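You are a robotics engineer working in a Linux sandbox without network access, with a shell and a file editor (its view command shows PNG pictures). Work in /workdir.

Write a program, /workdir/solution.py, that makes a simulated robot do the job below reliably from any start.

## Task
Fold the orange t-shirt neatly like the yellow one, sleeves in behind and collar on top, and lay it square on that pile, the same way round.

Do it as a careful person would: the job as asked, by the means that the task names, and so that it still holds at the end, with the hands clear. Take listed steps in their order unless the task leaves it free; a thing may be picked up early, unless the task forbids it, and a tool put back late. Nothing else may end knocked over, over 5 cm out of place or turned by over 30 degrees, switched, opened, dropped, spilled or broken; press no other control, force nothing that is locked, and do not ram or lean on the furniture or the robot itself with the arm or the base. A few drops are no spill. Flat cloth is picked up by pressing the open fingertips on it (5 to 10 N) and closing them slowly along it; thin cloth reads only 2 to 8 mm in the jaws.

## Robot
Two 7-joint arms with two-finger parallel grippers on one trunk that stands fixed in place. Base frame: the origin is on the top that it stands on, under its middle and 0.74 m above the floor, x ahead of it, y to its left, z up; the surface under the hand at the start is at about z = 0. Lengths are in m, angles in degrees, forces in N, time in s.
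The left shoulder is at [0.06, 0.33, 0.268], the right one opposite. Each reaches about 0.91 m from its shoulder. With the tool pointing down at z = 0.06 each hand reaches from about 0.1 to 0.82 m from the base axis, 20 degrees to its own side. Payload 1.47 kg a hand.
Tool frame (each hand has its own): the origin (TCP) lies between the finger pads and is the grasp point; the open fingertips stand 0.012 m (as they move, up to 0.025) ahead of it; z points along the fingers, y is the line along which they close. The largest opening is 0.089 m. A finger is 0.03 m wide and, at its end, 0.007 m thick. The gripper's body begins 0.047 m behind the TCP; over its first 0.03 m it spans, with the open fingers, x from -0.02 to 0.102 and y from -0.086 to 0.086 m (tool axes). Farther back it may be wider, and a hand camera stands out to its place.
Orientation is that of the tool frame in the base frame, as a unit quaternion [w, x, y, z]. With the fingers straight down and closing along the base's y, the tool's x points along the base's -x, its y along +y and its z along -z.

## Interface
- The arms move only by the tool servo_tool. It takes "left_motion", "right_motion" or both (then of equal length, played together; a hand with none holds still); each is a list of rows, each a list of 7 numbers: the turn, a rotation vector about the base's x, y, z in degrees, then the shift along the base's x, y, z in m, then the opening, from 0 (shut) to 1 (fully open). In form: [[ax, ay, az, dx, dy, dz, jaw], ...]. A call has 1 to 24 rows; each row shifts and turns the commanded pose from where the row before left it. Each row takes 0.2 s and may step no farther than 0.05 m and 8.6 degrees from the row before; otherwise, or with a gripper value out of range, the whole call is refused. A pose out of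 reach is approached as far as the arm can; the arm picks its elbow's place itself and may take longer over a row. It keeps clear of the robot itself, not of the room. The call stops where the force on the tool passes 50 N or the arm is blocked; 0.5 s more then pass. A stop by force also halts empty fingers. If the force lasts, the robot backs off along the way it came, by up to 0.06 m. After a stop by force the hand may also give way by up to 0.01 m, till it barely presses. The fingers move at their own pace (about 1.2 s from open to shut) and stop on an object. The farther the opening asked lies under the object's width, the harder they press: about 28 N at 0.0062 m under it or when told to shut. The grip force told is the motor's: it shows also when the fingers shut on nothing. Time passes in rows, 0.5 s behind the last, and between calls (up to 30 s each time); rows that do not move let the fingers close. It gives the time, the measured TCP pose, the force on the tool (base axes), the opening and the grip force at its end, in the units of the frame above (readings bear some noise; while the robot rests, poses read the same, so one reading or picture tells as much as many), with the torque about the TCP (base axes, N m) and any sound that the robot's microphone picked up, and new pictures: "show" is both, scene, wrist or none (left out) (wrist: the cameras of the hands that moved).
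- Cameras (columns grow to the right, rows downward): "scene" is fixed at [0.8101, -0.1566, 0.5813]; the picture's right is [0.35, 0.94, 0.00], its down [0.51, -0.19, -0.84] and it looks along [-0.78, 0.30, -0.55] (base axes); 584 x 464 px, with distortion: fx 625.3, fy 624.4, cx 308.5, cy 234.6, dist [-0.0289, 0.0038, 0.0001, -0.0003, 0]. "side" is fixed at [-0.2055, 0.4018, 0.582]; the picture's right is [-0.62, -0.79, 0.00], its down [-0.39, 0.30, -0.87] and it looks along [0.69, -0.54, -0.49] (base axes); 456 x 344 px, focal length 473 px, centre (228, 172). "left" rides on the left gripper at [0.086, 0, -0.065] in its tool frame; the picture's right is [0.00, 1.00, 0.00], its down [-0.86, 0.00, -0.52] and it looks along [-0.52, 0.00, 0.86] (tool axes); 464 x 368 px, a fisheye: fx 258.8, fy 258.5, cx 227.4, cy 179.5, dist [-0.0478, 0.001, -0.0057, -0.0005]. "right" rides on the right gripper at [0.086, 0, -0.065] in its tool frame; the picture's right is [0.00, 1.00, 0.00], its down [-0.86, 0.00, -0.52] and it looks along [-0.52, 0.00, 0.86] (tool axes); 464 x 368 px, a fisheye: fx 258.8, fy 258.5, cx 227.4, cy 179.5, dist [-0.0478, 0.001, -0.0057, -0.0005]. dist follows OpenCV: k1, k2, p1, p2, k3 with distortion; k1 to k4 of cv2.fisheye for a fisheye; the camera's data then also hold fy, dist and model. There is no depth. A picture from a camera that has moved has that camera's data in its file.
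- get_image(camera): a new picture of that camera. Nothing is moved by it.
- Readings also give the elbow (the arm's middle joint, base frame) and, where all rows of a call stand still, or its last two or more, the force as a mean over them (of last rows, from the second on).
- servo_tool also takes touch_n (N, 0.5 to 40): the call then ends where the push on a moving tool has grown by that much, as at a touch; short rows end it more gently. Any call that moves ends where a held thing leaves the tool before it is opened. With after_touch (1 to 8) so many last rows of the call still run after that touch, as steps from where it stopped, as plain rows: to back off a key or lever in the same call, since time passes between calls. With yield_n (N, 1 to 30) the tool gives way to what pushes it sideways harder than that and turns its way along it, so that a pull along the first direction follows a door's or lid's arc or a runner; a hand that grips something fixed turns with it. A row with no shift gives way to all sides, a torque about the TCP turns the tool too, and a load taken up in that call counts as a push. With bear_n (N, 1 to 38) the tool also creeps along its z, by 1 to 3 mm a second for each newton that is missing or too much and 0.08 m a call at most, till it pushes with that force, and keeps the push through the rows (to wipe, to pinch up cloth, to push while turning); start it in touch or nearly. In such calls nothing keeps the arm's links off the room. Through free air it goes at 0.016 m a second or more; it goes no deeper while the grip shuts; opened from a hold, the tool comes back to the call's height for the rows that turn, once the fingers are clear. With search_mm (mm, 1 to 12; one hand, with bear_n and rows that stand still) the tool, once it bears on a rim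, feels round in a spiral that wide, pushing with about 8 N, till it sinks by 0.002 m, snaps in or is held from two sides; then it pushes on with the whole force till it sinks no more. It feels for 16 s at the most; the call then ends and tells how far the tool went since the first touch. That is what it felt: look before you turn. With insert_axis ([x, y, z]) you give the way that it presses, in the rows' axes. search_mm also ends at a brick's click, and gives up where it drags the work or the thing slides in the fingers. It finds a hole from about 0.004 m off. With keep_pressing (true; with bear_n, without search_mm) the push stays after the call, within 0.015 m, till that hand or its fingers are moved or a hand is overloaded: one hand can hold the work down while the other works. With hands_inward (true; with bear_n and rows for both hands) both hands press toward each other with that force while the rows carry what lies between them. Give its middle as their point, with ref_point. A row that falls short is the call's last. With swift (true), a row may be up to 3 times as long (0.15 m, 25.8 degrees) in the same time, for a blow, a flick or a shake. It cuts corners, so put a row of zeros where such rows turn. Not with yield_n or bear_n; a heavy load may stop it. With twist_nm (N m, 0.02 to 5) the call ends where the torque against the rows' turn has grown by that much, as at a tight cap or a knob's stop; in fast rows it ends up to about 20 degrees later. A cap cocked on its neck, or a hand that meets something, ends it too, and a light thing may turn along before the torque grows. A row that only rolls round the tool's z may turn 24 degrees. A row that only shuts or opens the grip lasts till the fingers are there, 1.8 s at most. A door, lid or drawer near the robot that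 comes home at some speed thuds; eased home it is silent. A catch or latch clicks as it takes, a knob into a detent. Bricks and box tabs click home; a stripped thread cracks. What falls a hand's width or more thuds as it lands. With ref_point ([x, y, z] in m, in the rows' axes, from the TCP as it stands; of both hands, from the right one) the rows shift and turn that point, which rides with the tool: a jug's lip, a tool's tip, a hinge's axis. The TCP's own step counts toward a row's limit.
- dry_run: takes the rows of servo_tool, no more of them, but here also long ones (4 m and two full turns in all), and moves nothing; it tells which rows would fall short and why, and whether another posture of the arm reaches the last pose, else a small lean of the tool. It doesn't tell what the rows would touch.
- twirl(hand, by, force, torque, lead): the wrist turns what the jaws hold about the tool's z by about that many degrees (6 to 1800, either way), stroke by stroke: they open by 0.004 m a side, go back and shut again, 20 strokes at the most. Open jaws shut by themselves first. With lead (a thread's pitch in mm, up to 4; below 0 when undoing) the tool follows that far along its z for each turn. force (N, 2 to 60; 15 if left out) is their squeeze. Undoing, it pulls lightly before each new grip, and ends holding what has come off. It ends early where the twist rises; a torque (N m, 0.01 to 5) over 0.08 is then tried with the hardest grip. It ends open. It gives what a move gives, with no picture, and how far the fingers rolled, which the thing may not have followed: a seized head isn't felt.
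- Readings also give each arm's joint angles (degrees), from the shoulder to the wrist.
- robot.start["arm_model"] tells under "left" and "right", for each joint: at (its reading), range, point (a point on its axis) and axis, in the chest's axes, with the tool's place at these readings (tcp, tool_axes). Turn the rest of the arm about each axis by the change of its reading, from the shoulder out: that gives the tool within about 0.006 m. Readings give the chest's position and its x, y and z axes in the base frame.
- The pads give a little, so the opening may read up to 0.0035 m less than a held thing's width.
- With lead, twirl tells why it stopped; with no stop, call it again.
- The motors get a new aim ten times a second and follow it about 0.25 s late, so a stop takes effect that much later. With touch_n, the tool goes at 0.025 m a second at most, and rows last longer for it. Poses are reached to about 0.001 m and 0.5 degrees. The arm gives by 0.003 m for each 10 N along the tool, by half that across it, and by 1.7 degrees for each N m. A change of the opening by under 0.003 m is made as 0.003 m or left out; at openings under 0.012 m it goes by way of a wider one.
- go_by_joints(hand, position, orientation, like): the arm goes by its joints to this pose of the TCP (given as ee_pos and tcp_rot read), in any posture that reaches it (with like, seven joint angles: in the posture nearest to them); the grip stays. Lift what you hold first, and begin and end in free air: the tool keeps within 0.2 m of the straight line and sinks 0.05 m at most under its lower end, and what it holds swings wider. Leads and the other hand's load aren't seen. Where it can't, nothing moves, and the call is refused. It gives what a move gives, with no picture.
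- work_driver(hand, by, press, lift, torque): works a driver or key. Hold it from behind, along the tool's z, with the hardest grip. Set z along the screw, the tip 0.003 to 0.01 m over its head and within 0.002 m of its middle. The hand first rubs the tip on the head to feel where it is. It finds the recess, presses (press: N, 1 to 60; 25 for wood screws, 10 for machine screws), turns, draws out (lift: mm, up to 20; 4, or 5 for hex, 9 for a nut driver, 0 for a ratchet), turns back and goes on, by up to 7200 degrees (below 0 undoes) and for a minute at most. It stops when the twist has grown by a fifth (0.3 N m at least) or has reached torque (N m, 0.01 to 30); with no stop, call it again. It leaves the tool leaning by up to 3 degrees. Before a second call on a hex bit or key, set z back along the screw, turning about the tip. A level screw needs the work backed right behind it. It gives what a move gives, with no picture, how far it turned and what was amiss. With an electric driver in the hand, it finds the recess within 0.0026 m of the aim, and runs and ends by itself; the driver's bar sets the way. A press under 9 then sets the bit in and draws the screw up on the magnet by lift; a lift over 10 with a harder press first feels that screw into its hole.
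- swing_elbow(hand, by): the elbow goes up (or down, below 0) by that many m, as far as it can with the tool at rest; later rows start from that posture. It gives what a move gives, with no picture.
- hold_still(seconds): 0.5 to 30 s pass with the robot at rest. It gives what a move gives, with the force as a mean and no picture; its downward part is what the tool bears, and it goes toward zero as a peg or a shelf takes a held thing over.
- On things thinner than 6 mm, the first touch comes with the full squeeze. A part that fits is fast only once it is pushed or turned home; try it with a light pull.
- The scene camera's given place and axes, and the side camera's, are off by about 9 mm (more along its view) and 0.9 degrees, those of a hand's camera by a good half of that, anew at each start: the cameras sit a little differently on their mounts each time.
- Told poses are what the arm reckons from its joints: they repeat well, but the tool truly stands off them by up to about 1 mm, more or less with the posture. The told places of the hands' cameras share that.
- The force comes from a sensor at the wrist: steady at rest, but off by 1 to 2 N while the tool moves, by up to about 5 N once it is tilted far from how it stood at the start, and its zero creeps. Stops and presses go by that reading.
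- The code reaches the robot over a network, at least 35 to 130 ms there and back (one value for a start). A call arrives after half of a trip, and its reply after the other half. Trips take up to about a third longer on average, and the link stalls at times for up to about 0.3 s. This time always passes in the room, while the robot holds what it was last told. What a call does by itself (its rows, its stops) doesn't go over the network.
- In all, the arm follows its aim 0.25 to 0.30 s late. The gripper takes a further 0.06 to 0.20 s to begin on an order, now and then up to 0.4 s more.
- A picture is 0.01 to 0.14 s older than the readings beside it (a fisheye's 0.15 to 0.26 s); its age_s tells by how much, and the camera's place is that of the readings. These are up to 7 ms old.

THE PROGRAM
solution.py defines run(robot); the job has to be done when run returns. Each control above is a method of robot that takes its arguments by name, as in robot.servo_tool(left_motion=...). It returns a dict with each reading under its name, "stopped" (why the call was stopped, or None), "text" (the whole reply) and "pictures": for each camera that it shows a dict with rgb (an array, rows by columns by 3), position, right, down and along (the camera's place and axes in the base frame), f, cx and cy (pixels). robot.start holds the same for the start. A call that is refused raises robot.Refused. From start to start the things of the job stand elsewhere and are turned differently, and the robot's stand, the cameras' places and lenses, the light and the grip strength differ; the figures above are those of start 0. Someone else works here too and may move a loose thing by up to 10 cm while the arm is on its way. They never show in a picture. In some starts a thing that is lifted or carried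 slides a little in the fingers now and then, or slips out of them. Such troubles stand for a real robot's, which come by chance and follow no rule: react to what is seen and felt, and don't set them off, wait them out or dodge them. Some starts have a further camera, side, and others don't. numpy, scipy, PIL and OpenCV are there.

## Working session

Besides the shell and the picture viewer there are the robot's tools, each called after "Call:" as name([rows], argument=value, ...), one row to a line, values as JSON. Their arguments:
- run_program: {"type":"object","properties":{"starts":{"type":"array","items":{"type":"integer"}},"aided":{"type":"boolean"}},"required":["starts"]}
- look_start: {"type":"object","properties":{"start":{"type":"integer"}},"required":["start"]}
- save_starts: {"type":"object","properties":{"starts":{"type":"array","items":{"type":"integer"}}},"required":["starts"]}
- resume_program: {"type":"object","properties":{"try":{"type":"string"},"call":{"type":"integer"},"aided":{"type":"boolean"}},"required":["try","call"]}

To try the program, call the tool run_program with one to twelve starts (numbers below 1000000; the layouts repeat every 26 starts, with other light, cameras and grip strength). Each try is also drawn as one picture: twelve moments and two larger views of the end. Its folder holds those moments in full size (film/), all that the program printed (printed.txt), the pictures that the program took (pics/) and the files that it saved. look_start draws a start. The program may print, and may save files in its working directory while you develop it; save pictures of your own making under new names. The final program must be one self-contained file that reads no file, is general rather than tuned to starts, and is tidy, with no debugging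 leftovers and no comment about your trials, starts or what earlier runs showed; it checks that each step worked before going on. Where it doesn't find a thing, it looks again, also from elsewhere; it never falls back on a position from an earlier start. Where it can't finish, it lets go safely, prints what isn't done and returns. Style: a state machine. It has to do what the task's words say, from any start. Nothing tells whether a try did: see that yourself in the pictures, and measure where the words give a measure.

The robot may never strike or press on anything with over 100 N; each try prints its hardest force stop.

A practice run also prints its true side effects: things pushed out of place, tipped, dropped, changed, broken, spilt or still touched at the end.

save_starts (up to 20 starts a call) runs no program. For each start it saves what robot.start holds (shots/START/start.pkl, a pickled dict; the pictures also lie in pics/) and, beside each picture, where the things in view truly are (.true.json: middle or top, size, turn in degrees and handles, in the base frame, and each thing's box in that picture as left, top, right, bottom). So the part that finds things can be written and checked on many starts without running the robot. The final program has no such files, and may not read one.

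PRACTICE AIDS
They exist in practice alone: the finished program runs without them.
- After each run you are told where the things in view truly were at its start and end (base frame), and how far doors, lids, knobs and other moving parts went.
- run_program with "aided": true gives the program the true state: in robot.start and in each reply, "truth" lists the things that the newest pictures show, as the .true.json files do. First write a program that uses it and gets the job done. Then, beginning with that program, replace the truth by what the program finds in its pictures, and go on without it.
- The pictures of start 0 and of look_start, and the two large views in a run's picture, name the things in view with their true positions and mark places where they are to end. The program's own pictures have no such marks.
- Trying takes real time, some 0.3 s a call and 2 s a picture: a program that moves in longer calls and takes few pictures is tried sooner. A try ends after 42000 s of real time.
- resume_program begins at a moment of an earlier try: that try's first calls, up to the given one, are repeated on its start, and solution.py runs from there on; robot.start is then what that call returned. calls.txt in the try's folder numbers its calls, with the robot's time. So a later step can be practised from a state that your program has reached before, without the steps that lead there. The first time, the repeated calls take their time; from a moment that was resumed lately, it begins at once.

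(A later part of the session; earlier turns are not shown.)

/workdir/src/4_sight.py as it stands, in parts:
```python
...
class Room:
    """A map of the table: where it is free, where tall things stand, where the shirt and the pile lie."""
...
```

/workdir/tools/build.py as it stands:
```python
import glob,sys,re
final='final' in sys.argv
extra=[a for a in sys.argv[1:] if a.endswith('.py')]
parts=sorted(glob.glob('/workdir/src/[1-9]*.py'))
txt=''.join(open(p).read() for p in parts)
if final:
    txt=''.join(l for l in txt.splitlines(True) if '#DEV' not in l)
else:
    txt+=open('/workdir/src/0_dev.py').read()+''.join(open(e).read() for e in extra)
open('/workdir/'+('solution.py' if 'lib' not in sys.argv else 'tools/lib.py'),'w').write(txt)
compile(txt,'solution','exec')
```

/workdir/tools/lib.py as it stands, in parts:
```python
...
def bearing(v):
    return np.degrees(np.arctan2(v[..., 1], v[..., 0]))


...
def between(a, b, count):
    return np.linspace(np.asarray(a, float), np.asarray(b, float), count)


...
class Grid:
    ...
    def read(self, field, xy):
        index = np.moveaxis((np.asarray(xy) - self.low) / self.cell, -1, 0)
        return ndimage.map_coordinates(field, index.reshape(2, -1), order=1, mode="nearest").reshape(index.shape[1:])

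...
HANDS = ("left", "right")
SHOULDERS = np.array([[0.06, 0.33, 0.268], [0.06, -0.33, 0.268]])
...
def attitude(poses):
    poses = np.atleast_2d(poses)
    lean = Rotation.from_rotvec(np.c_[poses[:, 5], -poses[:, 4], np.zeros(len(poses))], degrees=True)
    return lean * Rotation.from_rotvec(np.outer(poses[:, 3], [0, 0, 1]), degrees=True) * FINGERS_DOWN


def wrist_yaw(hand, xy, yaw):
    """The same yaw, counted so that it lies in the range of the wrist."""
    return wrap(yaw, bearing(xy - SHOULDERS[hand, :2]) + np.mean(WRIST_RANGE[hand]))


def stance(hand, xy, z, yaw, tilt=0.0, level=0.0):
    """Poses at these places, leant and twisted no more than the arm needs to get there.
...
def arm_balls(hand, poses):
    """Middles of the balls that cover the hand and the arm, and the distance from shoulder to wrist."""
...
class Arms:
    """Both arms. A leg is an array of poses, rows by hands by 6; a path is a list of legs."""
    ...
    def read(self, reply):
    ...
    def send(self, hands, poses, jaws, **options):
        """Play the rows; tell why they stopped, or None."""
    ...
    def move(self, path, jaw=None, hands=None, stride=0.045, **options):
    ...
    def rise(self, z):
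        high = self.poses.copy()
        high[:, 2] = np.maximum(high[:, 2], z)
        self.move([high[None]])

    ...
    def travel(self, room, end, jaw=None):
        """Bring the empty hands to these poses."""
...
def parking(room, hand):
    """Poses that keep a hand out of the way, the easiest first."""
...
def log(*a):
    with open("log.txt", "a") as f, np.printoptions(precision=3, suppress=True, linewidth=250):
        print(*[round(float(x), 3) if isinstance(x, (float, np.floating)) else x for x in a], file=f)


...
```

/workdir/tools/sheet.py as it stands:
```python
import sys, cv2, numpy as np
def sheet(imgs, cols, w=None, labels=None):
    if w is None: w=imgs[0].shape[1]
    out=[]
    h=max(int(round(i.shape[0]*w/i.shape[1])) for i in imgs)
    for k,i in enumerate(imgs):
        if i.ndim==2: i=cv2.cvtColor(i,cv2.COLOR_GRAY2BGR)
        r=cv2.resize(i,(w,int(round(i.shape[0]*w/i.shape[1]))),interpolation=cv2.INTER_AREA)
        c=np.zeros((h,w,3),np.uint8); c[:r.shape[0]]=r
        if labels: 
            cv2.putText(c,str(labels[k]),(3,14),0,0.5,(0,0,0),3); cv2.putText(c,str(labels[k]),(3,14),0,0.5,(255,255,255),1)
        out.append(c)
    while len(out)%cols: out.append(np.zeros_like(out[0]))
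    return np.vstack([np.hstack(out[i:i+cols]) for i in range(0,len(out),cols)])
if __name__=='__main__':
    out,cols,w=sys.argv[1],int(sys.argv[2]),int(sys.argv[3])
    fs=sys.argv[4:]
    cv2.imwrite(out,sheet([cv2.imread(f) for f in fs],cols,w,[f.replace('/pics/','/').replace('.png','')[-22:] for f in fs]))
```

View /workdir/view/a.png

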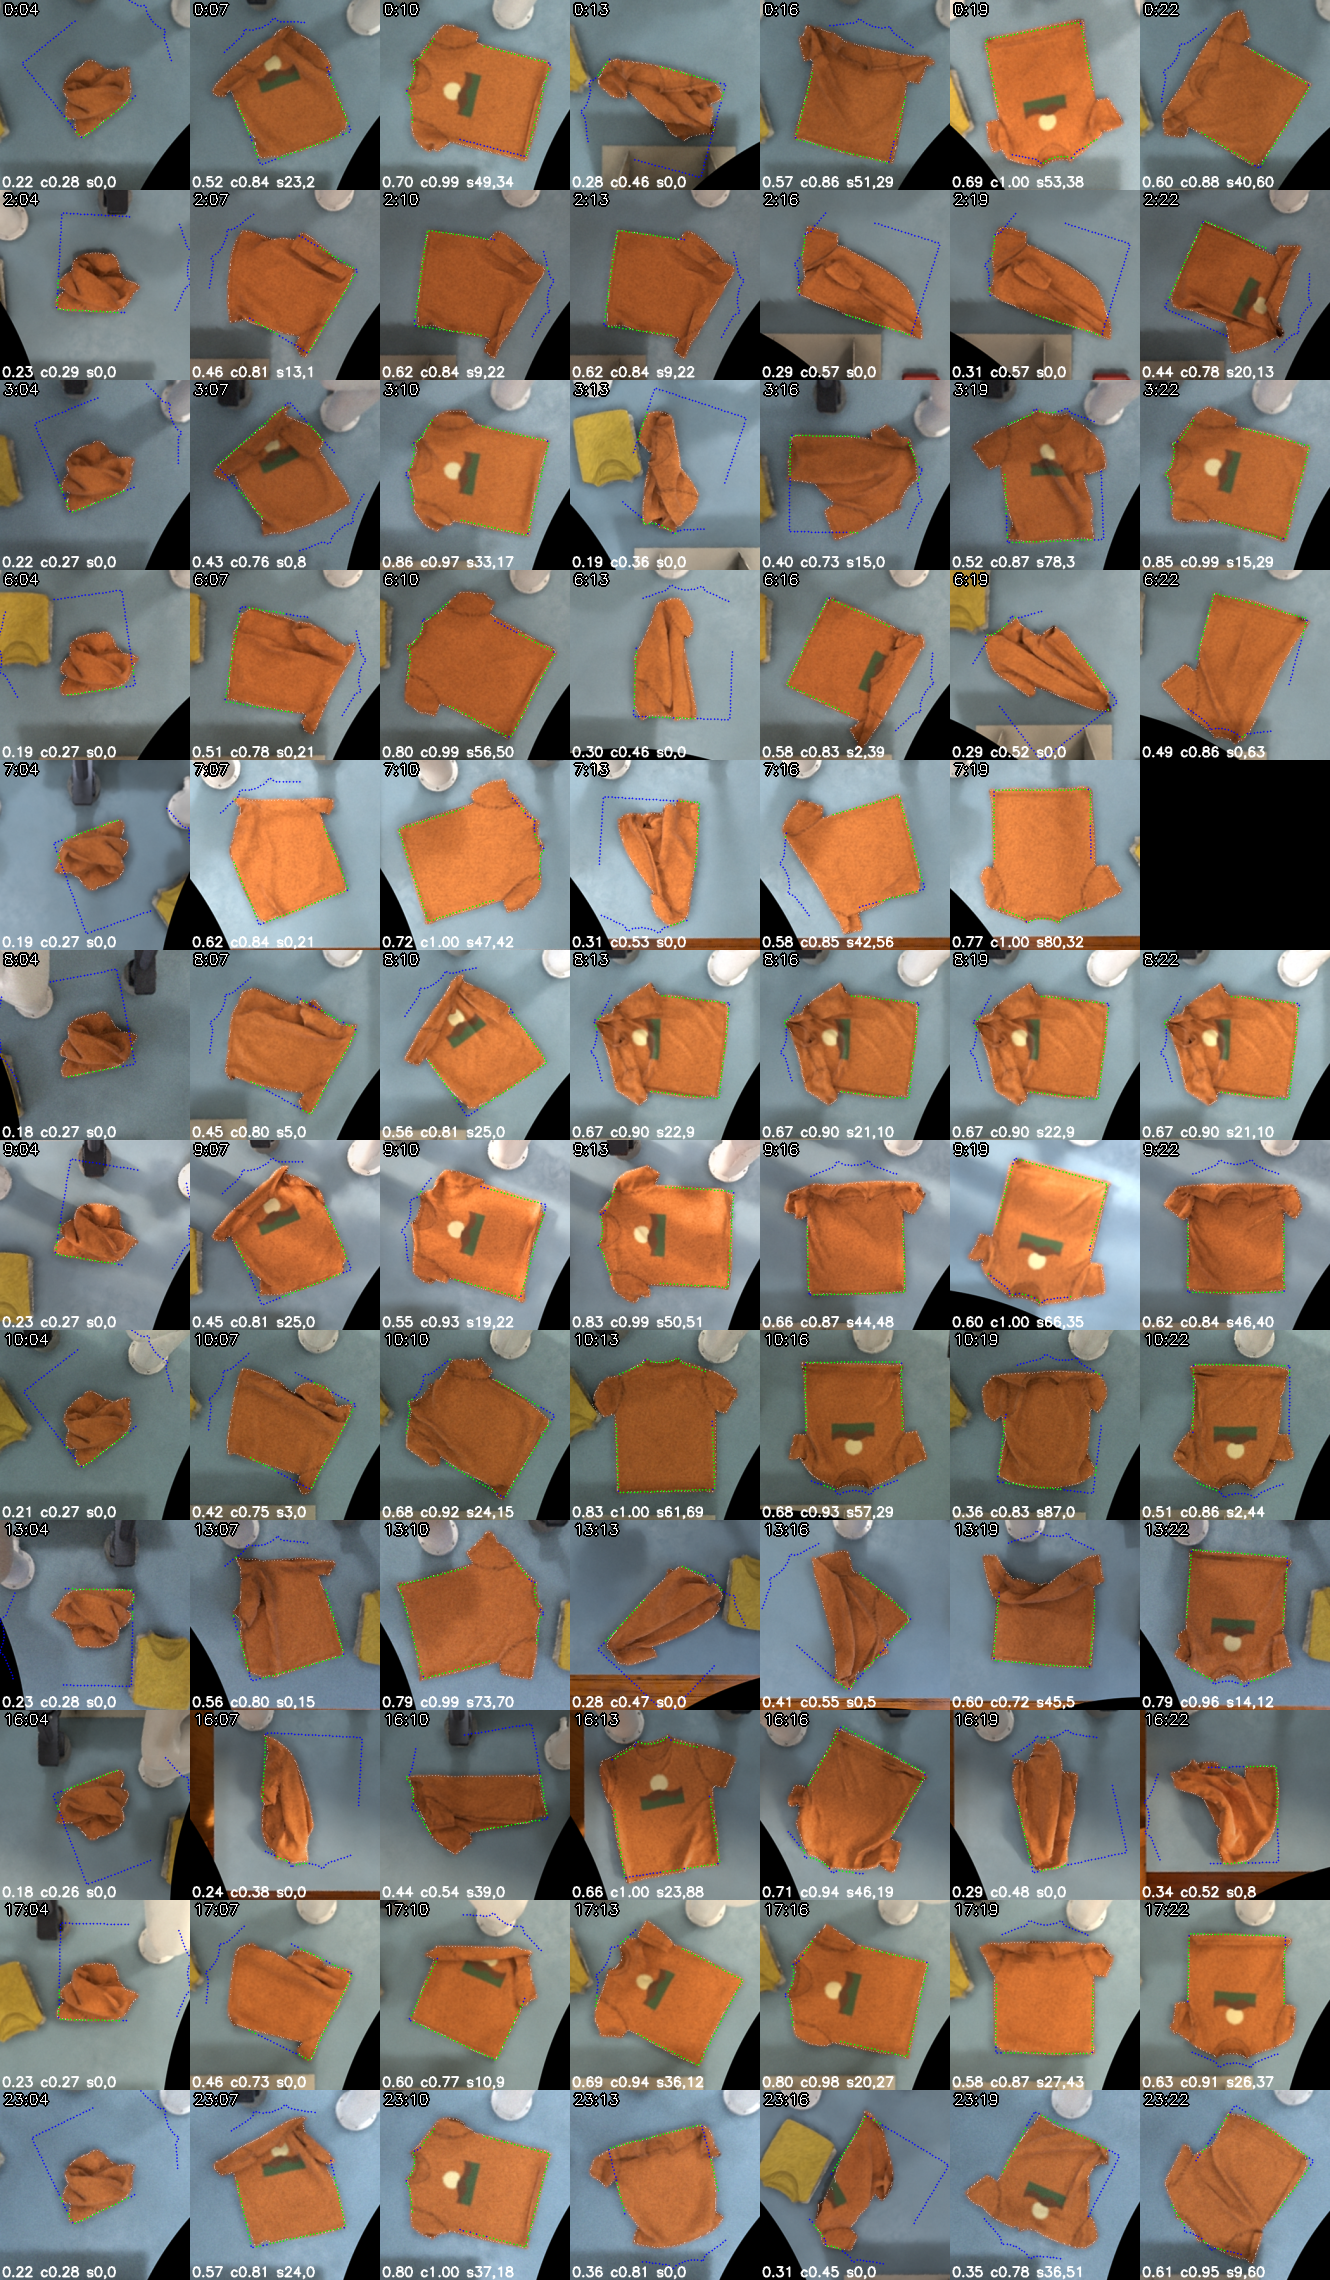

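View /workdir/start0/pics/000_scene.png

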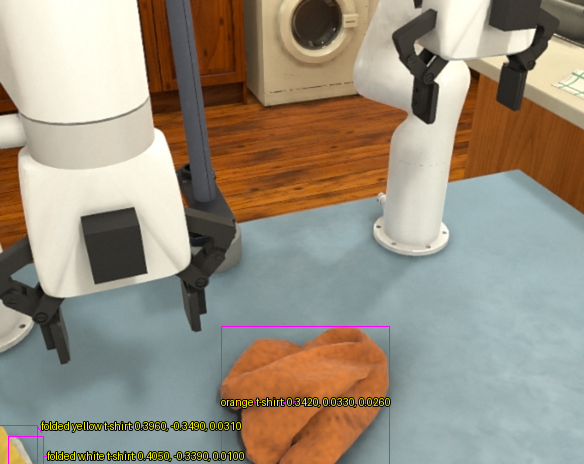

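```bash
cd /workdir; cat /tmp/fk.py | head -40; cat > /tmp/exp.py <<'EOF'

def run(robot):
    arms = Arms(robot); room = Room(); room.tall = room.low = room.floor = room.tall + 1
    def show(tag):
        r = arms.reading
        log(tag, "t=%.1f" % r["time_s"], *["%s e%s m%s j%s" % (np.r_[arms.poses[h,:3]*1000, arms.poses[h,3:]].round().astype(int).tolist(), (arms.elbows[h]*100).round().astype(int).tolist(), (arm_balls(h, arms.poses[[h]])[0][0,-2]*100).round().astype(int).tolist(), np.round(r[HANDS[h]+"_joint angles"]).astype(int).tolist()) for h in (0,1)])
    arms.lift_elbows = lambda: None
    arms.rise(0.38)
    park = np.array([parking(room, h)[0] for h in (0, 1)])
    arms.travel(room, park); show("park")
    def joints(h, pose, like):
        q = np.roll(attitude(pose).as_quat()[0], 1)
        try:
            r = robot.go_by_joints(hand=HANDS[h], position=list(pose[:3]), orientation=q.tolist(), like=like)
            arms.read(r); log(r["text"][:200].replace("\n", " "))
        except robot.Refused as e:
            log("refused", e)
    for h in (0, 1):
        s = 1 - 2 * h
        joints(h, park[h], [35 * s * 1, -35, 0, 118, 0, 95, 0]); show("gbj")
    for d in (-120, 240, -120):
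        e = arms.poses.copy(); e[:, 3] += d
        poses = between(arms.poses, e, abs(d) // 20 + 1)
        arms.send((0, 1), poses, np.ones((len(poses) - 1, 2))); show("roll %d" % d)
    for yaw in (0, 180):
        for h in (0, 1):
            tgt = np.array([0.44, 0.16 * (1 - 2 * h)])
            y = wrist_yaw(h, tgt, yaw)
            e = arms.poses.copy(); e[h, 3] = y - bearing(tgt - SHOULDERS[h, :2]) + bearing(park[h, :2] - SHOULDERS[h, :2])
            poses = between(arms.poses, e, 10)
            arms.send((h,), poses, np.ones((len(poses) - 1, 2))); show("roll")
            e = park.copy(); e[1 - h] = arms.poses[1 - h]; e[h] = stance(h, tgt, 0.16, y)[0]
            arms.travel(room, e); show("at")
            e[h] = stance(h, tgt - [0, 0.21 * (1 - 2 * h)], 0.16, y)[0]
            arms.move([between(arms.poses, e, 5)]); show("across")
            arms.travel(room, park); show("back")
            joints(h, park[h], [35 * (1 - 2 * h), -35, 0, 118, 0, 95, 0]); show("gbj")
    log(robot.start["arm_model"])
EOF
python tools/build.py /tmp/exp.py
```

```text
import sys; sys.path.insert(0,'/workdir/tools')
from lib import *
import pickle,glob,re
np.set_printoptions(precision=3,suppress=True,linewidth=200)
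M=pickle.load(open('/workdir/shots/0/start.pkl','rb'))['arm_model']
def fk(h,q):
    m=M[HANDS[h]]; P=np.array(m['point']+[m['tcp']],float); A=np.array(m['axis'],float)
    for i in range(7):
        R=Rotation.from_rotvec(A[i]*(q[i]-m['at'][i]),degrees=True)
        P[i+1:]=P[i]+R.apply(P[i+1:]-P[i]); A[i+1:]=R.apply(A[i+1:]) if i<6 else A[i+1:]
    return P[[1,3,4,6,7]]+[0,0,.268]
def pts(P): return np.concatenate([between(a,b,12) for a,b in zip(P,P[1:])])
names=['up','fore','wr','hand']
if __name__=='__main__':
  rows=[]
  for f in glob.glob('/workdir/runs/016_start*/log.txt'):
    cur={}
    for l in open(f):
        if not l.startswith('  mv'): continue
        for h,p,j in re.findall(r'\| ([lr]) (\[[^]]*\]).*?j(\[[^]]*\])',l): cur[h]=(np.array(eval(p),float),eval(j))
        if len(cur)<2: continue
        a,b=fk(0,cur['l'][1]),fk(1,cur['r'][1])
        D=norm(pts(a)[:,None]-pts(b)); D[-12:,-12:]=9; i,k=np.unravel_index(D.argmin(),D.shape)
        poses=np.array([cur['l'][0],cur['r'][0]]); poses[:,:3]/=1000
        B=[arm_balls(h,poses[h][None]) for h in (0,1)]
        post=[norm(pts(x)[:,:2]-[-.01,0]).min() for x in (a,b)]
        rows.append((D.min(),names[i//12],names[k//12],'SHORT' in l and 'touch' not in l,f.split('start')[1][:2],l[5:10],round(float(ball_gap(B[0][0],RADII,B[1][0],RADII)[0]),3),np.round(post,2),[round(float(norm(x[1]-y[0][0,-2])),2) for x,y in zip((a,b),B)],np.round([norm(x[2]-x[0]) for x in (a,b)],2),np.round([y[1][0] for y in B],2)))
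  rows.sort(key=lambda r:r[0]); seen=set()
  for r in rows[:150]:
    key=(r[4],round(r[0],2),r[3])
    if key not in seen and (r[3] or len(seen)<22): print(round(r[0],3),*r[1:])
    seen.add(key)
  print('post',sorted((min(r[7]),r[3]) for r in rows)[:8])
  e=np.array([r[8] for r in rows]); print('elbow err pct',np.percentile(e,[50,80,95,99]))
  print('span',sorted((min(r[9]),min(r[10]),r[3]) for r in rows)[:40:3])
```

Call:
run_program(starts=[7])

```text
start 7: the program ran to its end; ended at 63 s after 36 calls; force stops 0; side effects: none; picture: runs/018_start7/film.png
truly, at the start (base frame, m): orange t-shirt middle [0.204, 0.036, 0.026], its own corners (two of the hem, then the upper outer ends) [[0.185, 0.04, 0.001], [0.226, -0.012, 0.001], [0.253, -0.045, 0.005], [0.129, 0.1, 0.001]], the middle of its top edge [0.219, -0.078, 0.001], 24% lying open; folded yellow t-shirt middle [0.384, 0.343, 0.031], turned 123.0 degrees; folded white t-shirt middle [0.379, 0.338, 0.01], turned 120.0 degrees
truly, at the end (base frame, m): orange t-shirt middle [0.204, 0.036, 0.026], its own corners (two of the hem, then the upper outer ends) [[0.185, 0.04, 0.001], [0.226, -0.012, 0.001], [0.253, -0.045, 0.005], [0.129, 0.1, 0.001]], the middle of its top edge [0.219, -0.078, 0.001], 24% lying open; folded yellow t-shirt middle [0.384, 0.343, 0.031], turned 123.0 degrees; folded white t-shirt middle [0.379, 0.338, 0.01], turned 120.0 degrees
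```

```bash
cd /workdir; cut -c1-260 runs/018_start7/log.txt | grep -v '^  mv'; grep -v '^  mv' runs/018_start7/log.txt | tail -1 | cut -c1-1800
```

```text
park t=6.0 [306, 502, 400, 215, 0, 0] e[-6, 31, 54] m[-3, 27, 54] j[-13, -34, -14, 118, -8, 95, 10] [306, -502, 400, 145, 0, 0] e[-5, -30, 54] m[-3, -27, 54] j[-21, -33, -9, 118, -5, 94, 6]
time_s: 7.2 left_ee_pos: [0.305, 0.5021, 0.3999] left_tcp_rot: [0.0, 0.953, 0.302, 0.0] left_contact_force: [-0.2, -0.1, 0.4] left_wrist_torque: [0.03, -0.03, 0.0] left_grip_width: 0.0888 left_gripper
gbj t=7.2 [305, 502, 400, 215, 0, 0] e[-8, 38, 53] m[-3, 27, 54] j[8, -38, -27, 117, -16, 98, 20] [306, -502, 400, 145, 0, 0] e[-5, -30, 54] m[-3, -27, 54] j[-21, -33, -9, 118, -5, 95, 6]
time_s: 8.4 left_ee_pos: [0.3051, 0.5019, 0.4] left_tcp_rot: [0.0, 0.953, 0.302, 0.0] left_contact_force: [-0.4, -0.3, 0.3] left_wrist_torque: [0.05, -0.06, 0.0] left_grip_width: 0.0888 left_gripper_f
gbj t=8.4 [305, 502, 400, 215, 0, 0] e[-8, 37, 53] m[-3, 27, 54] j[8, -38, -26, 117, -16, 98, 20] [306, -502, 400, 145, 0, 0] e[-3, -26, 54] m[-3, -27, 54] j[-37, -32, 2, 118, 1, 94, -1]
roll -120 t=10.3 [306, 502, 400, 95, 0, 0] e[-7, 50, 47] m[-3, 27, 55] j[44, -54, -39, 114, -33, 110, -79] [306, -502, 400, 25, 0, 0] e[2, -20, 54] m[-3, -27, 54] j[-67, -36, 20, 118, 11, 96, 106]
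roll 240 t=13.3 [306, 502, 400, 335, 0, -1] e[-5, 29, 54] m[-3, 27, 55] j[-23, -32, -8, 118, -4, 95, 125] [306, -503, 400, 265, 0, 0] e[-7, -33, 54] m[-3, -27, 54] j[-6, -35, -18, 118, -10, 96, -108]
roll -120 t=15.2 [306, 502, 400, 215, 0, -1] e[-8, 37, 53] m[-3, 27, 54] j[8, -38, -27, 117, -16, 98, 19] [306, -502, 399, 145, 0, 0] e[-3, -26, 54] m[-3, -27, 54] j[-37, -32, 1, 118, 1, 94, 0]
roll t=17.6 [306, 502, 400, 59, 0, 0] e[-5, 54, 44] m[-3, 27, 55] j[54, -61, -40, 113, -38, 116, -107] [306, -502, 400, 145, 0, 0] e[-3, -26, 54] m[-3, -27, 54] j[-37, -32, 1, 118, 1, 94, -1]
at t=22.0 [440, 161, 160, 0, 0, 0] e[11, 37, 56] m[9, 32, 56] j[91, -12, -66, 134, -14, 52, -145] [306, -502, 399, 145, 0, 0] e[-3, -26, 54] m[-3, -27, 54] j[-37, -32, 1, 118, 1, 94, -1]
across t=23.6 [439, -50, 160, 0, 0, 0] e[10, 17, 52] m[15, 24, 53] j[93, 26, -54, 107, 25, 60, -152] [306, -502, 399, 145, 0, 0] e[-3, -26, 54] m[-3, -27, 54] j[-37, -32, 1, 118, 1, 94, -1]
back t=26.4 [306, 502, 400, 215, 0, 0] e[10, 16, 51] m[-3, 27, 54] j[85, 44, -146, 116, 24, 102, -29] [306, -502, 400, 145, 0, 0] e[-3, -26, 54] m[-3, -27, 54] j[-37, -32, 1, 118, 1, 94, -1]
time_s: 29.7 left_ee_pos: [0.305, 0.5022, 0.4003] left_tcp_rot: [-0.001, 0.953, 0.302, 0.0] left_contact_force: [0.0, -0.2, 0.3] left_wrist_torque: [0.03, 0.01, 0.0] left_grip_width: 0.0888 left_gripp
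gbj t=29.7 [305, 502, 400, 215, 0, 0] e[-8, 37, 53] m[-3, 27, 54] j[8, -38, -26, 117, -16, 98, 20] [306, -502, 400, 145, 0, 0] e[-3, -26, 54] m[-3, -27, 54] j[-37, -32, 1, 118, 1, 94, -1]
roll t=32.1 [305, 502, 400, 215, 0, 0] e[-8, 37, 53] m[-3, 27, 54] j[8, -38, -26, 117, -16, 98, 20] [306, -502, 401, 301, 0, 0] e[-8, -36, 53] m[-3, -27, 54] j[3, -37, -24, 117, -14, 97, -139]
at t=36.7 [305, 502, 400, 215, 0, 0] e[-8, 37, 53] m[-3, 27, 54] j[8, -38, -26, 117, -16, 98, 20] [439, -160, 160, 360, 0, 0] e[8, -32, 56] m[8, -32, 56] j[19, -5, 5, 134, 1, 51, -157]
across t=38.3 [305, 502, 400, 215, 0, 0] e[-8, 37, 53] m[-3, 27, 54] j[8, -38, -26, 117, -16, 98, 20] [441, 49, 160, 360, 0, 0] e[17, -25, 53] m[16, -23, 53] j[31, 17, 15, 107, -6, 56, -131]
back t=41.9 [306, 502, 400, 215, 0, 0] e[-8, 37, 53] m[-3, 27, 54] j[8, -38, -26, 117, -16, 98, 20] [306, -502, 400, 145, 0, 0] e[-5, -30, 54] m[-3, -27, 54] j[-20, -33, -10, 118, -5, 95, 7]
time_s: 43.9 left_ee_pos: [0.3056, 0.5022, 0.3999] left_tcp_rot: [0.0, 0.953, 0.302, -0.001] left_contact_force: [0.1, -0.2, 0.5] left_wrist_torque: [0.03, 0.01, 0.01] left_grip_width: 0.0888 left_gri
gbj t=43.9 [306, 502, 400, 215, 0, 0] e[-8, 37, 53] m[-3, 27, 54] j[8, -38, -26, 117, -16, 98, 20] [306, -502, 400, 145, 0, 0] e[-3, -26, 54] m[-3, -27, 54] j[-36, -32, 1, 118, 0, 94, 0]
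roll t=46.3 [306, 502, 400, 239, 0, 0] e[-7, 35, 53] m[-3, 27, 54] j[1, -36, -23, 117, -13, 97, 40] [306, -502, 400, 145, 0, 0] e[-3, -26, 54] m[-3, -27, 54] j[-36, -32, 1, 118, 0, 94, 0]
at t=48.4 [439, 160, 160, 180, 0, 0] e[8, 32, 56] m[8, 32, 56] j[31, -5, -6, 135, -1, 50, 25] [305, -502, 400, 145, 0, 0] e[-3, -26, 54] m[-3, -27, 54] j[-36, -32, 1, 118, 0, 94, 0]
across t=50.1 [441, -51, 160, 180, 0, 0] e[16, 24, 53] m[16, 23, 53] j[41, 17, 4, 107, -2, 56, 46] [306, -502, 400, 145, 0, 0] e[-3, -26, 54] m[-3, -27, 54] j[-36, -32, 1, 118, 0, 94, 0]
back t=52.6 [305, 503, 400, 215, 0, 0] e[-8, 37, 53] m[-3, 27, 54] j[6, -38, -26, 117, -16, 98, 19] [306, -502, 400, 145, 0, 0] e[-3, -26, 54] m[-3, -27, 54] j[-36, -32, 0, 118, 1, 94, -1]
time_s: 53.5 left_ee_pos: [0.3053, 0.5023, 0.4003] left_tcp_rot: [0.0, 0.953, 0.302, -0.001] left_contact_force: [0.1, -0.3, 0.1] left_wrist_torque: [0.05, 0.03, 0.01] left_grip_width: 0.0888 left_gri
gbj t=53.5 [305, 502, 400, 215, 0, 0] e[-8, 37, 53] m[-3, 27, 54] j[8, -38, -26, 117, -16, 98, 20] [306, -502, 400, 145, 0, 0] e[-3, -26, 54] m[-3, -27, 54] j[-36, -32, 0, 118, 1, 94, -1]
roll t=55.9 [306, 502, 400, 215, 0, 0] e[-8, 37, 53] m[-3, 27, 54] j[8, -38, -26, 117, -16, 98, 20] [306, -502, 400, 120, 0, 0] e[-2, -25, 54] m[-3, -27, 54] j[-43, -32, 6, 118, 3, 94, 21]
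at t=58.0 [306, 502, 400, 215, 0, 0] e[-8, 37, 53] m[-3, 27, 54] j[8, -38, -26, 117, -16, 98, 20] [439, -160, 160, 180, 0, 0] e[8, -30, 56] m[8, -32, 56] j[-15, -6, 38, 134, 5, 51, 20]
across t=59.7 [306, 502, 400, 215, 0, 0] e[-8, 37, 53] m[-3, 27, 54] j[8, -38, -26, 117, -16, 98, 20] [441, 50, 159, 180, 0, 0] e[20, -28, 52] m[16, -23, 53] j[4, 23, 46, 107, -19, 58, 58]
back t=62.2 [306, 502, 400, 215, 0, 0] e[-8, 37, 53] m[-3, 27, 54] j[8, -38, -26, 117, -16, 98, 20] [305, -501, 401, 145, 0, 0] e[-3, -26, 54] m[-3, -27, 54] j[-39, -32, 3, 118, 2, 94, -2]
time_s: 63.1 left_ee_pos: [0.3061, 0.5019, 0.4001] left_tcp_rot: [0.0, 0.953, 0.302, -0.002] left_contact_force: [0.1, -0.2, 0.1] left_wrist_torque: [0.02, 0.02, 0.0] left_grip_width: 0.0888 left_grip
gbj t=63.1 [306, 502, 400, 215, 0, 0] e[-8, 37, 53] m[-3, 27, 54] j[8, -38, -26, 117, -16, 98, 20] [305, -502, 399, 145, 0, 0] e[-3, -26, 54] m[-3, -27, 54] j[-38, -32, 2, 118, 1, 94, -1]
{'left': {'at': [-39.13, -27.02, 22.42, 131.44, 10.39, 74.05, 158.15], 'range': [[-175.0, 175.0], [-116.0, 118.0], [-175.0, 175.0], [-3.0, 181.0], [-175.0, 175.0], [-95.0, 178.0], [-175.0, 175.0]], 'point': [[0.06, 0.33, 0.0], [0.06, 0.33, 0.0], [-0.0432, 0.24
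{'left': {'at': [-39.13, -27.02, 22.42, 131.44, 10.39, 74.05, 158.15], 'range': [[-175.0, 175.0], [-116.0, 118.0], [-175.0, 175.0], [-3.0, 181.0], [-175.0, 175.0], [-95.0, 178.0], [-175.0, 175.0]], 'point': [[0.06, 0.33, 0.0], [0.06, 0.33, 0.0], [-0.0432, 0.246, 0.2611], [0.0029, 0.2578, 0.2831], [0.3333, 0.375, 0.2623], [0.3333, 0.375, 0.2623], [0.4038, 0.4033, 0.1652]], 'axis': [[0.0, 0.0, -1.0], [-0.6311, 0.7757, 0.0], [0.3523, 0.2867, -0.8909], [-0.3198, 0.9315, 0.1733], [-0.8925, -0.3575, 0.2749], [-0.3719, 0.9283, -0.0001], [0.0001, 0.0002, 1.0]], 'slides': [False, False, False, False, False, False, False], 'tcp': [0.4038, 0.4033, 0.0154], 'tool_axes': [[-1.0, 0.0004, 0.0001], [0.0004, 1.0, -0.0002], [-0.0001, -0.0002, -1.0]]}, 'right': {'at': [27.33, 7.34, 12.08, 88.64, -1.55, 84.14, -140.55], 'range': [[-175.0, 175.0], [-116.0, 118.0], [-175.0, 175.0], [-3.0, 181.0], [-175.0, 175.0], [-95.0, 178.0], [-175.0, 175.0]], 'point': [[0.06, -0.33, 0.0], [0.06, -0.33, 0.0], [0.0933, -0.3128, 0.2906], [0.1335, -0.2797, 0.2841], [0.4039, -0.0597, 0.3264], [0.4039, -0.0597, 0.3264], [0.4626, -0.0113, 0.2295]], 'axis': [[0.0, 0.0, 1.0], [-0.4591, 0.8884, 0.0], [0.1135, 0.0587, 0.9918], [-0.6334, 0.7734, 0.0268], [0.768, 0.6324, -0.1014], [-0.6357, 0.7719, -0.0002], [0.0006, 0.0003, -1.0]], 'slides': [False, False, False, False, False, False, False], 'tcp': [0.4627, -0.0113, 0.0797], 'tool_axes': [[-1.0, -0.0004, -0.0006], [-0.0004, 1.0, 0.0003], [0.0006, 0.0003, -1.0]]}}
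```

```bash
cd /workdir; python - <<'EOF'
import cv2,numpy as np,glob
fs=['runs/017_start7/k19_look.png','runs/017_start7/k20_flap.png']
ims=[cv2.resize(cv2.imread(f),(600,600),interpolation=cv2.INTER_CUBIC) for f in fs]
cv2.imwrite('view/a.png',np.hstack(ims))
EOF
ls runs/009_start4 runs/013_start4 | head -60 | tr '\n' ' '
```

```text
runs/009_start4: calls.txt f0.png f1.png f2.png f3.png film film.png log.txt pics printed.txt solution.py  runs/013_start4: calls.txt f0.png f1.png film film.png log.txt pics printed.txt solution.py 
```

View /workdir/view/a.png

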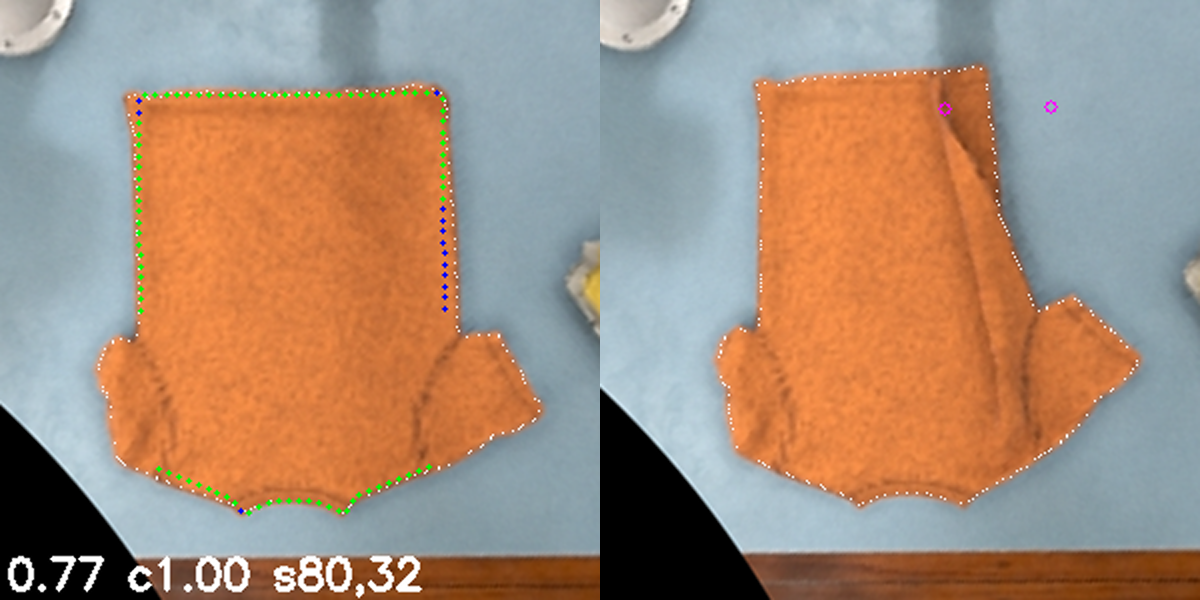

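```bash
cd /workdir; python - <<'EOF'
import cv2,numpy as np,glob,sys
sys.path.insert(0,'tools')
from sheet import sheet
fs=sorted(glob.glob('runs/009_start4/f?.png'))+sorted(glob.glob('runs/01[0-4]_start4/f?.png'))
print(fs, cv2.imread(fs[0]).shape)
cv2.imwrite('view/a.png',sheet([cv2.imread(f) for f in fs],5,300,[f[5:8]+f[-6:-4] for f in fs]))
EOF
tail -30 runs/009_start4/solution.py
```

```text
['runs/009_start4/f0.png', 'runs/009_start4/f1.png', 'runs/009_start4/f2.png', 'runs/009_start4/f3.png', 'runs/010_start4/f0.png', 'runs/011_start4/f0.png', 'runs/011_start4/f1.png', 'runs/012_start4/f0.png', 'runs/012_start4/f1.png', 'runs/013_start4/f0.png', 'runs/013_start4/f1.png', 'runs/014_start4/f1.png', 'runs/014_start4/f3.png', 'runs/014_start4/f4.png', 'runs/014_start4/f5.png'] (450, 800, 3)

def arc(g, plan, top, zend=0.036, n=14, w=0.35, on=0.02):
    """plan: hand -> (target xy, yaw)."""
    paths = {}
    for h, (q, yaw) in plan.items():
        p = g.pos[h].copy()
        paths[h] = [(np.array([*(p[:2] + (q - p[:2]) * (1 - np.cos(a)) / 2), p[2] + (zend - p[2]) * a / np.pi + top * np.sin(a)]), g.rot[h], 0) for a in np.linspace(0, np.pi, n + 1)[1:]]
        paths[h] += [(paths[h][-1][0], g.rot[h], j) for j in (0, w)]
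        d = unit(q - p[:2])
        paths[h] += [(paths[h][-1][0] + np.array([*(d * on * k / 3), 0.02 * k]), g.rot[h], w) for k in (1, 2, 3)]
    return g.play(paths, show="wrist")


def pinch1(g, h, p, yaw, w=0.4, z=0.029):
    o = "right" if h == "left" else "left"
    park(g, o)
    glide(g, {h: ([*p, 0.14], yaw, 0, w)}, swift=True, step=0.1)
    glide(g, {h: ([*p, z], yaw, 0, w)})
    g.play({h: [(g.pos[h], g.rot[h], j) for j in (w, w * .5, 0)]}, bear_n=7, show="wrist")

def run(robot):
    g = Rig(robot)
    t = shirt_truth(robot.start)
    O, u, v = frame(t)
    P = lambda a, b: O + a * v + b * u
    F = 0.092
    for k, (h, a, b, yaw, top) in enumerate([("right", .185, .30, 180, .08), ("left", .138, .02, 180, .04), ("left", -.138, .02, 0, .04), ("left", -.175, .31, 180, .08)]):
        pinch1(g, h, P(a, b), yaw)
        arc(g, {h: (P(np.sign(a) * 2 * F - a, b), yaw)}, top)
        look1(g, "f%d" % k, (0.33, 0.0), h)
```

View /workdir/view/a.png

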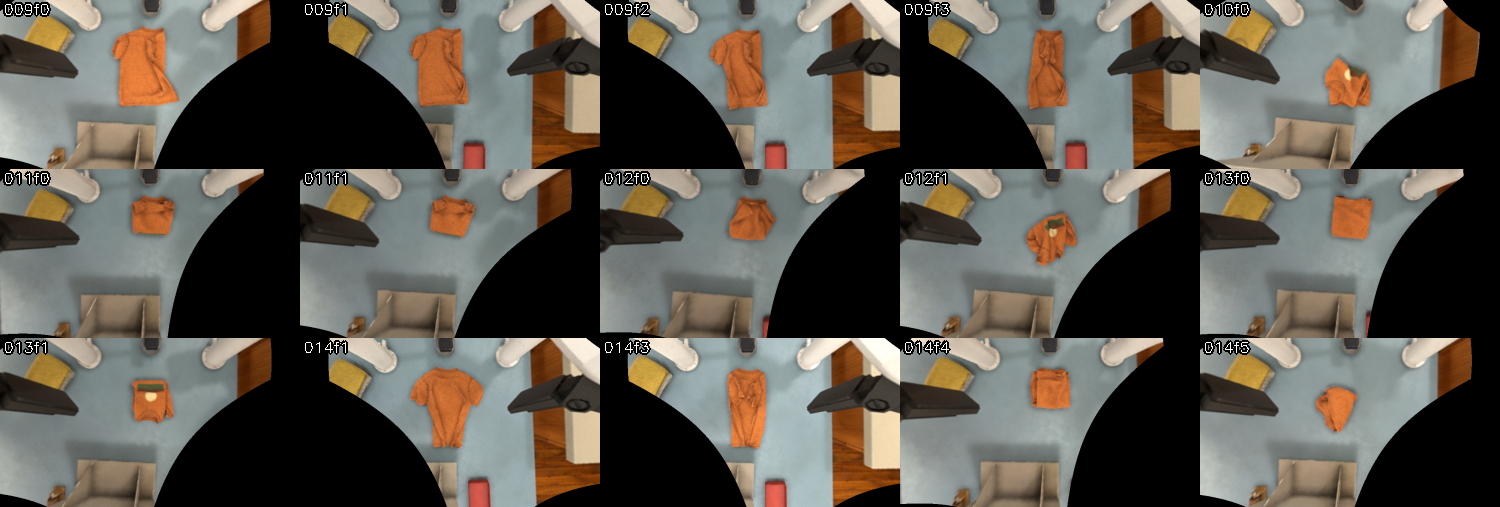

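```bash
cd /workdir; python - <<'EOF'
import cv2,numpy as np,glob,sys
sys.path.insert(0,'tools')
from sheet import sheet
L=[(9,19),(0,19),(17,22),(10,16),(13,22),(9,10),(10,10),(7,10),(0,10),(17,13)]
cv2.imwrite('view/a.png',sheet([cv2.imread(f'runs/017_start{s}/k{k:02d}_look.png') for s,k in L],5,310,[f'{s}:{k}' for s,k in L]))
EOF
grep -h '^fit' runs/017_start9/log.txt runs/017_start10/log.txt | cut -c1-200
```

```text
fit [ 0.14  -0.098 80.638] 0.231 0.271 [0. 0.] print False [0.  0.4 0.  0.  0.  0.  0.  0.9] foldcost 927.972
fit [  0.476   0.132 201.832] 0.452 0.809 [24.92  0.  ] print True [0.5 0.8 0.  0.  0.  0.1 0.5 0.8] foldcost 1008.754
fit [  0.383   0.408 254.377] 0.553 0.926 [18.6  22.12] print True [0.8 0.8 0.1 0.  0.1 0.2 0.8 0.6] foldcost 551.962
fit [  0.304   0.334 266.426] 0.829 0.988 [50.   50.92] print True [0.8 0.8 0.8 0.7 1.  0.7 0.9 0.8] foldcost 466.706
fit [  0.559   0.18  181.647] 0.662 0.869 [44.08 48.08] print False [0.9 1.  0.  0.  0.  0.  0.9 1. ] foldcost 4.403
fit [  0.2     0.257 344.558] 0.605 0.999 [65.84 34.56] print True [0.8 0.8 0.5 0.4 0.3 0.2 0.7 0.8] foldcost 506.999
fit [  0.557   0.188 180.056] 0.62 0.842 [45.72 39.8 ] print False [0.9 0.9 0.  0.  0.  0.  0.9 0.9] foldcost 4.704
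fit [  0.296   0.028 127.625] 0.215 0.274 [0. 0.] print False [0.  0.3 0.  0.  0.  0.  0.  0.8] foldcost 874.113
fit [  0.419   0.377 242.059] 0.419 0.751 [2.72 0.  ] print False [1.  0.9 0.  0.  0.  0.  0.4 0.4] foldcost 745.898
fit [  0.429   0.39  239.159] 0.682 0.925 [24.28 14.72] print False [1.  0.8 0.6 0.  0.9 0.2 0.7 0.7] foldcost 933.238
fit [  0.525   0.167 181.998] 0.826 0.996 [60.72 68.84] print False [1.  0.8 0.8 0.8 0.9 0.7 0.9 0.7] foldcost 153.433
fit [0.151 0.268 0.456] 0.681 0.934 [57.32 29.36] print True [0.7 1.  0.1 0.1 0.4 0.5 0.8 0.9] foldcost 767.394
fit [  0.525   0.191 173.007] 0.361 0.825 [86.96  0.  ] print False [0.8 0.4 0.  0.  0.  0.3 0.7 0.1] foldcost 10.721
fit [  0.145   0.29  359.194] 0.511 0.857 [ 1.64 44.28] print True [0.9 1.  0.  0.  0.  0.7 0.2 0.7] foldcost 647.673
```

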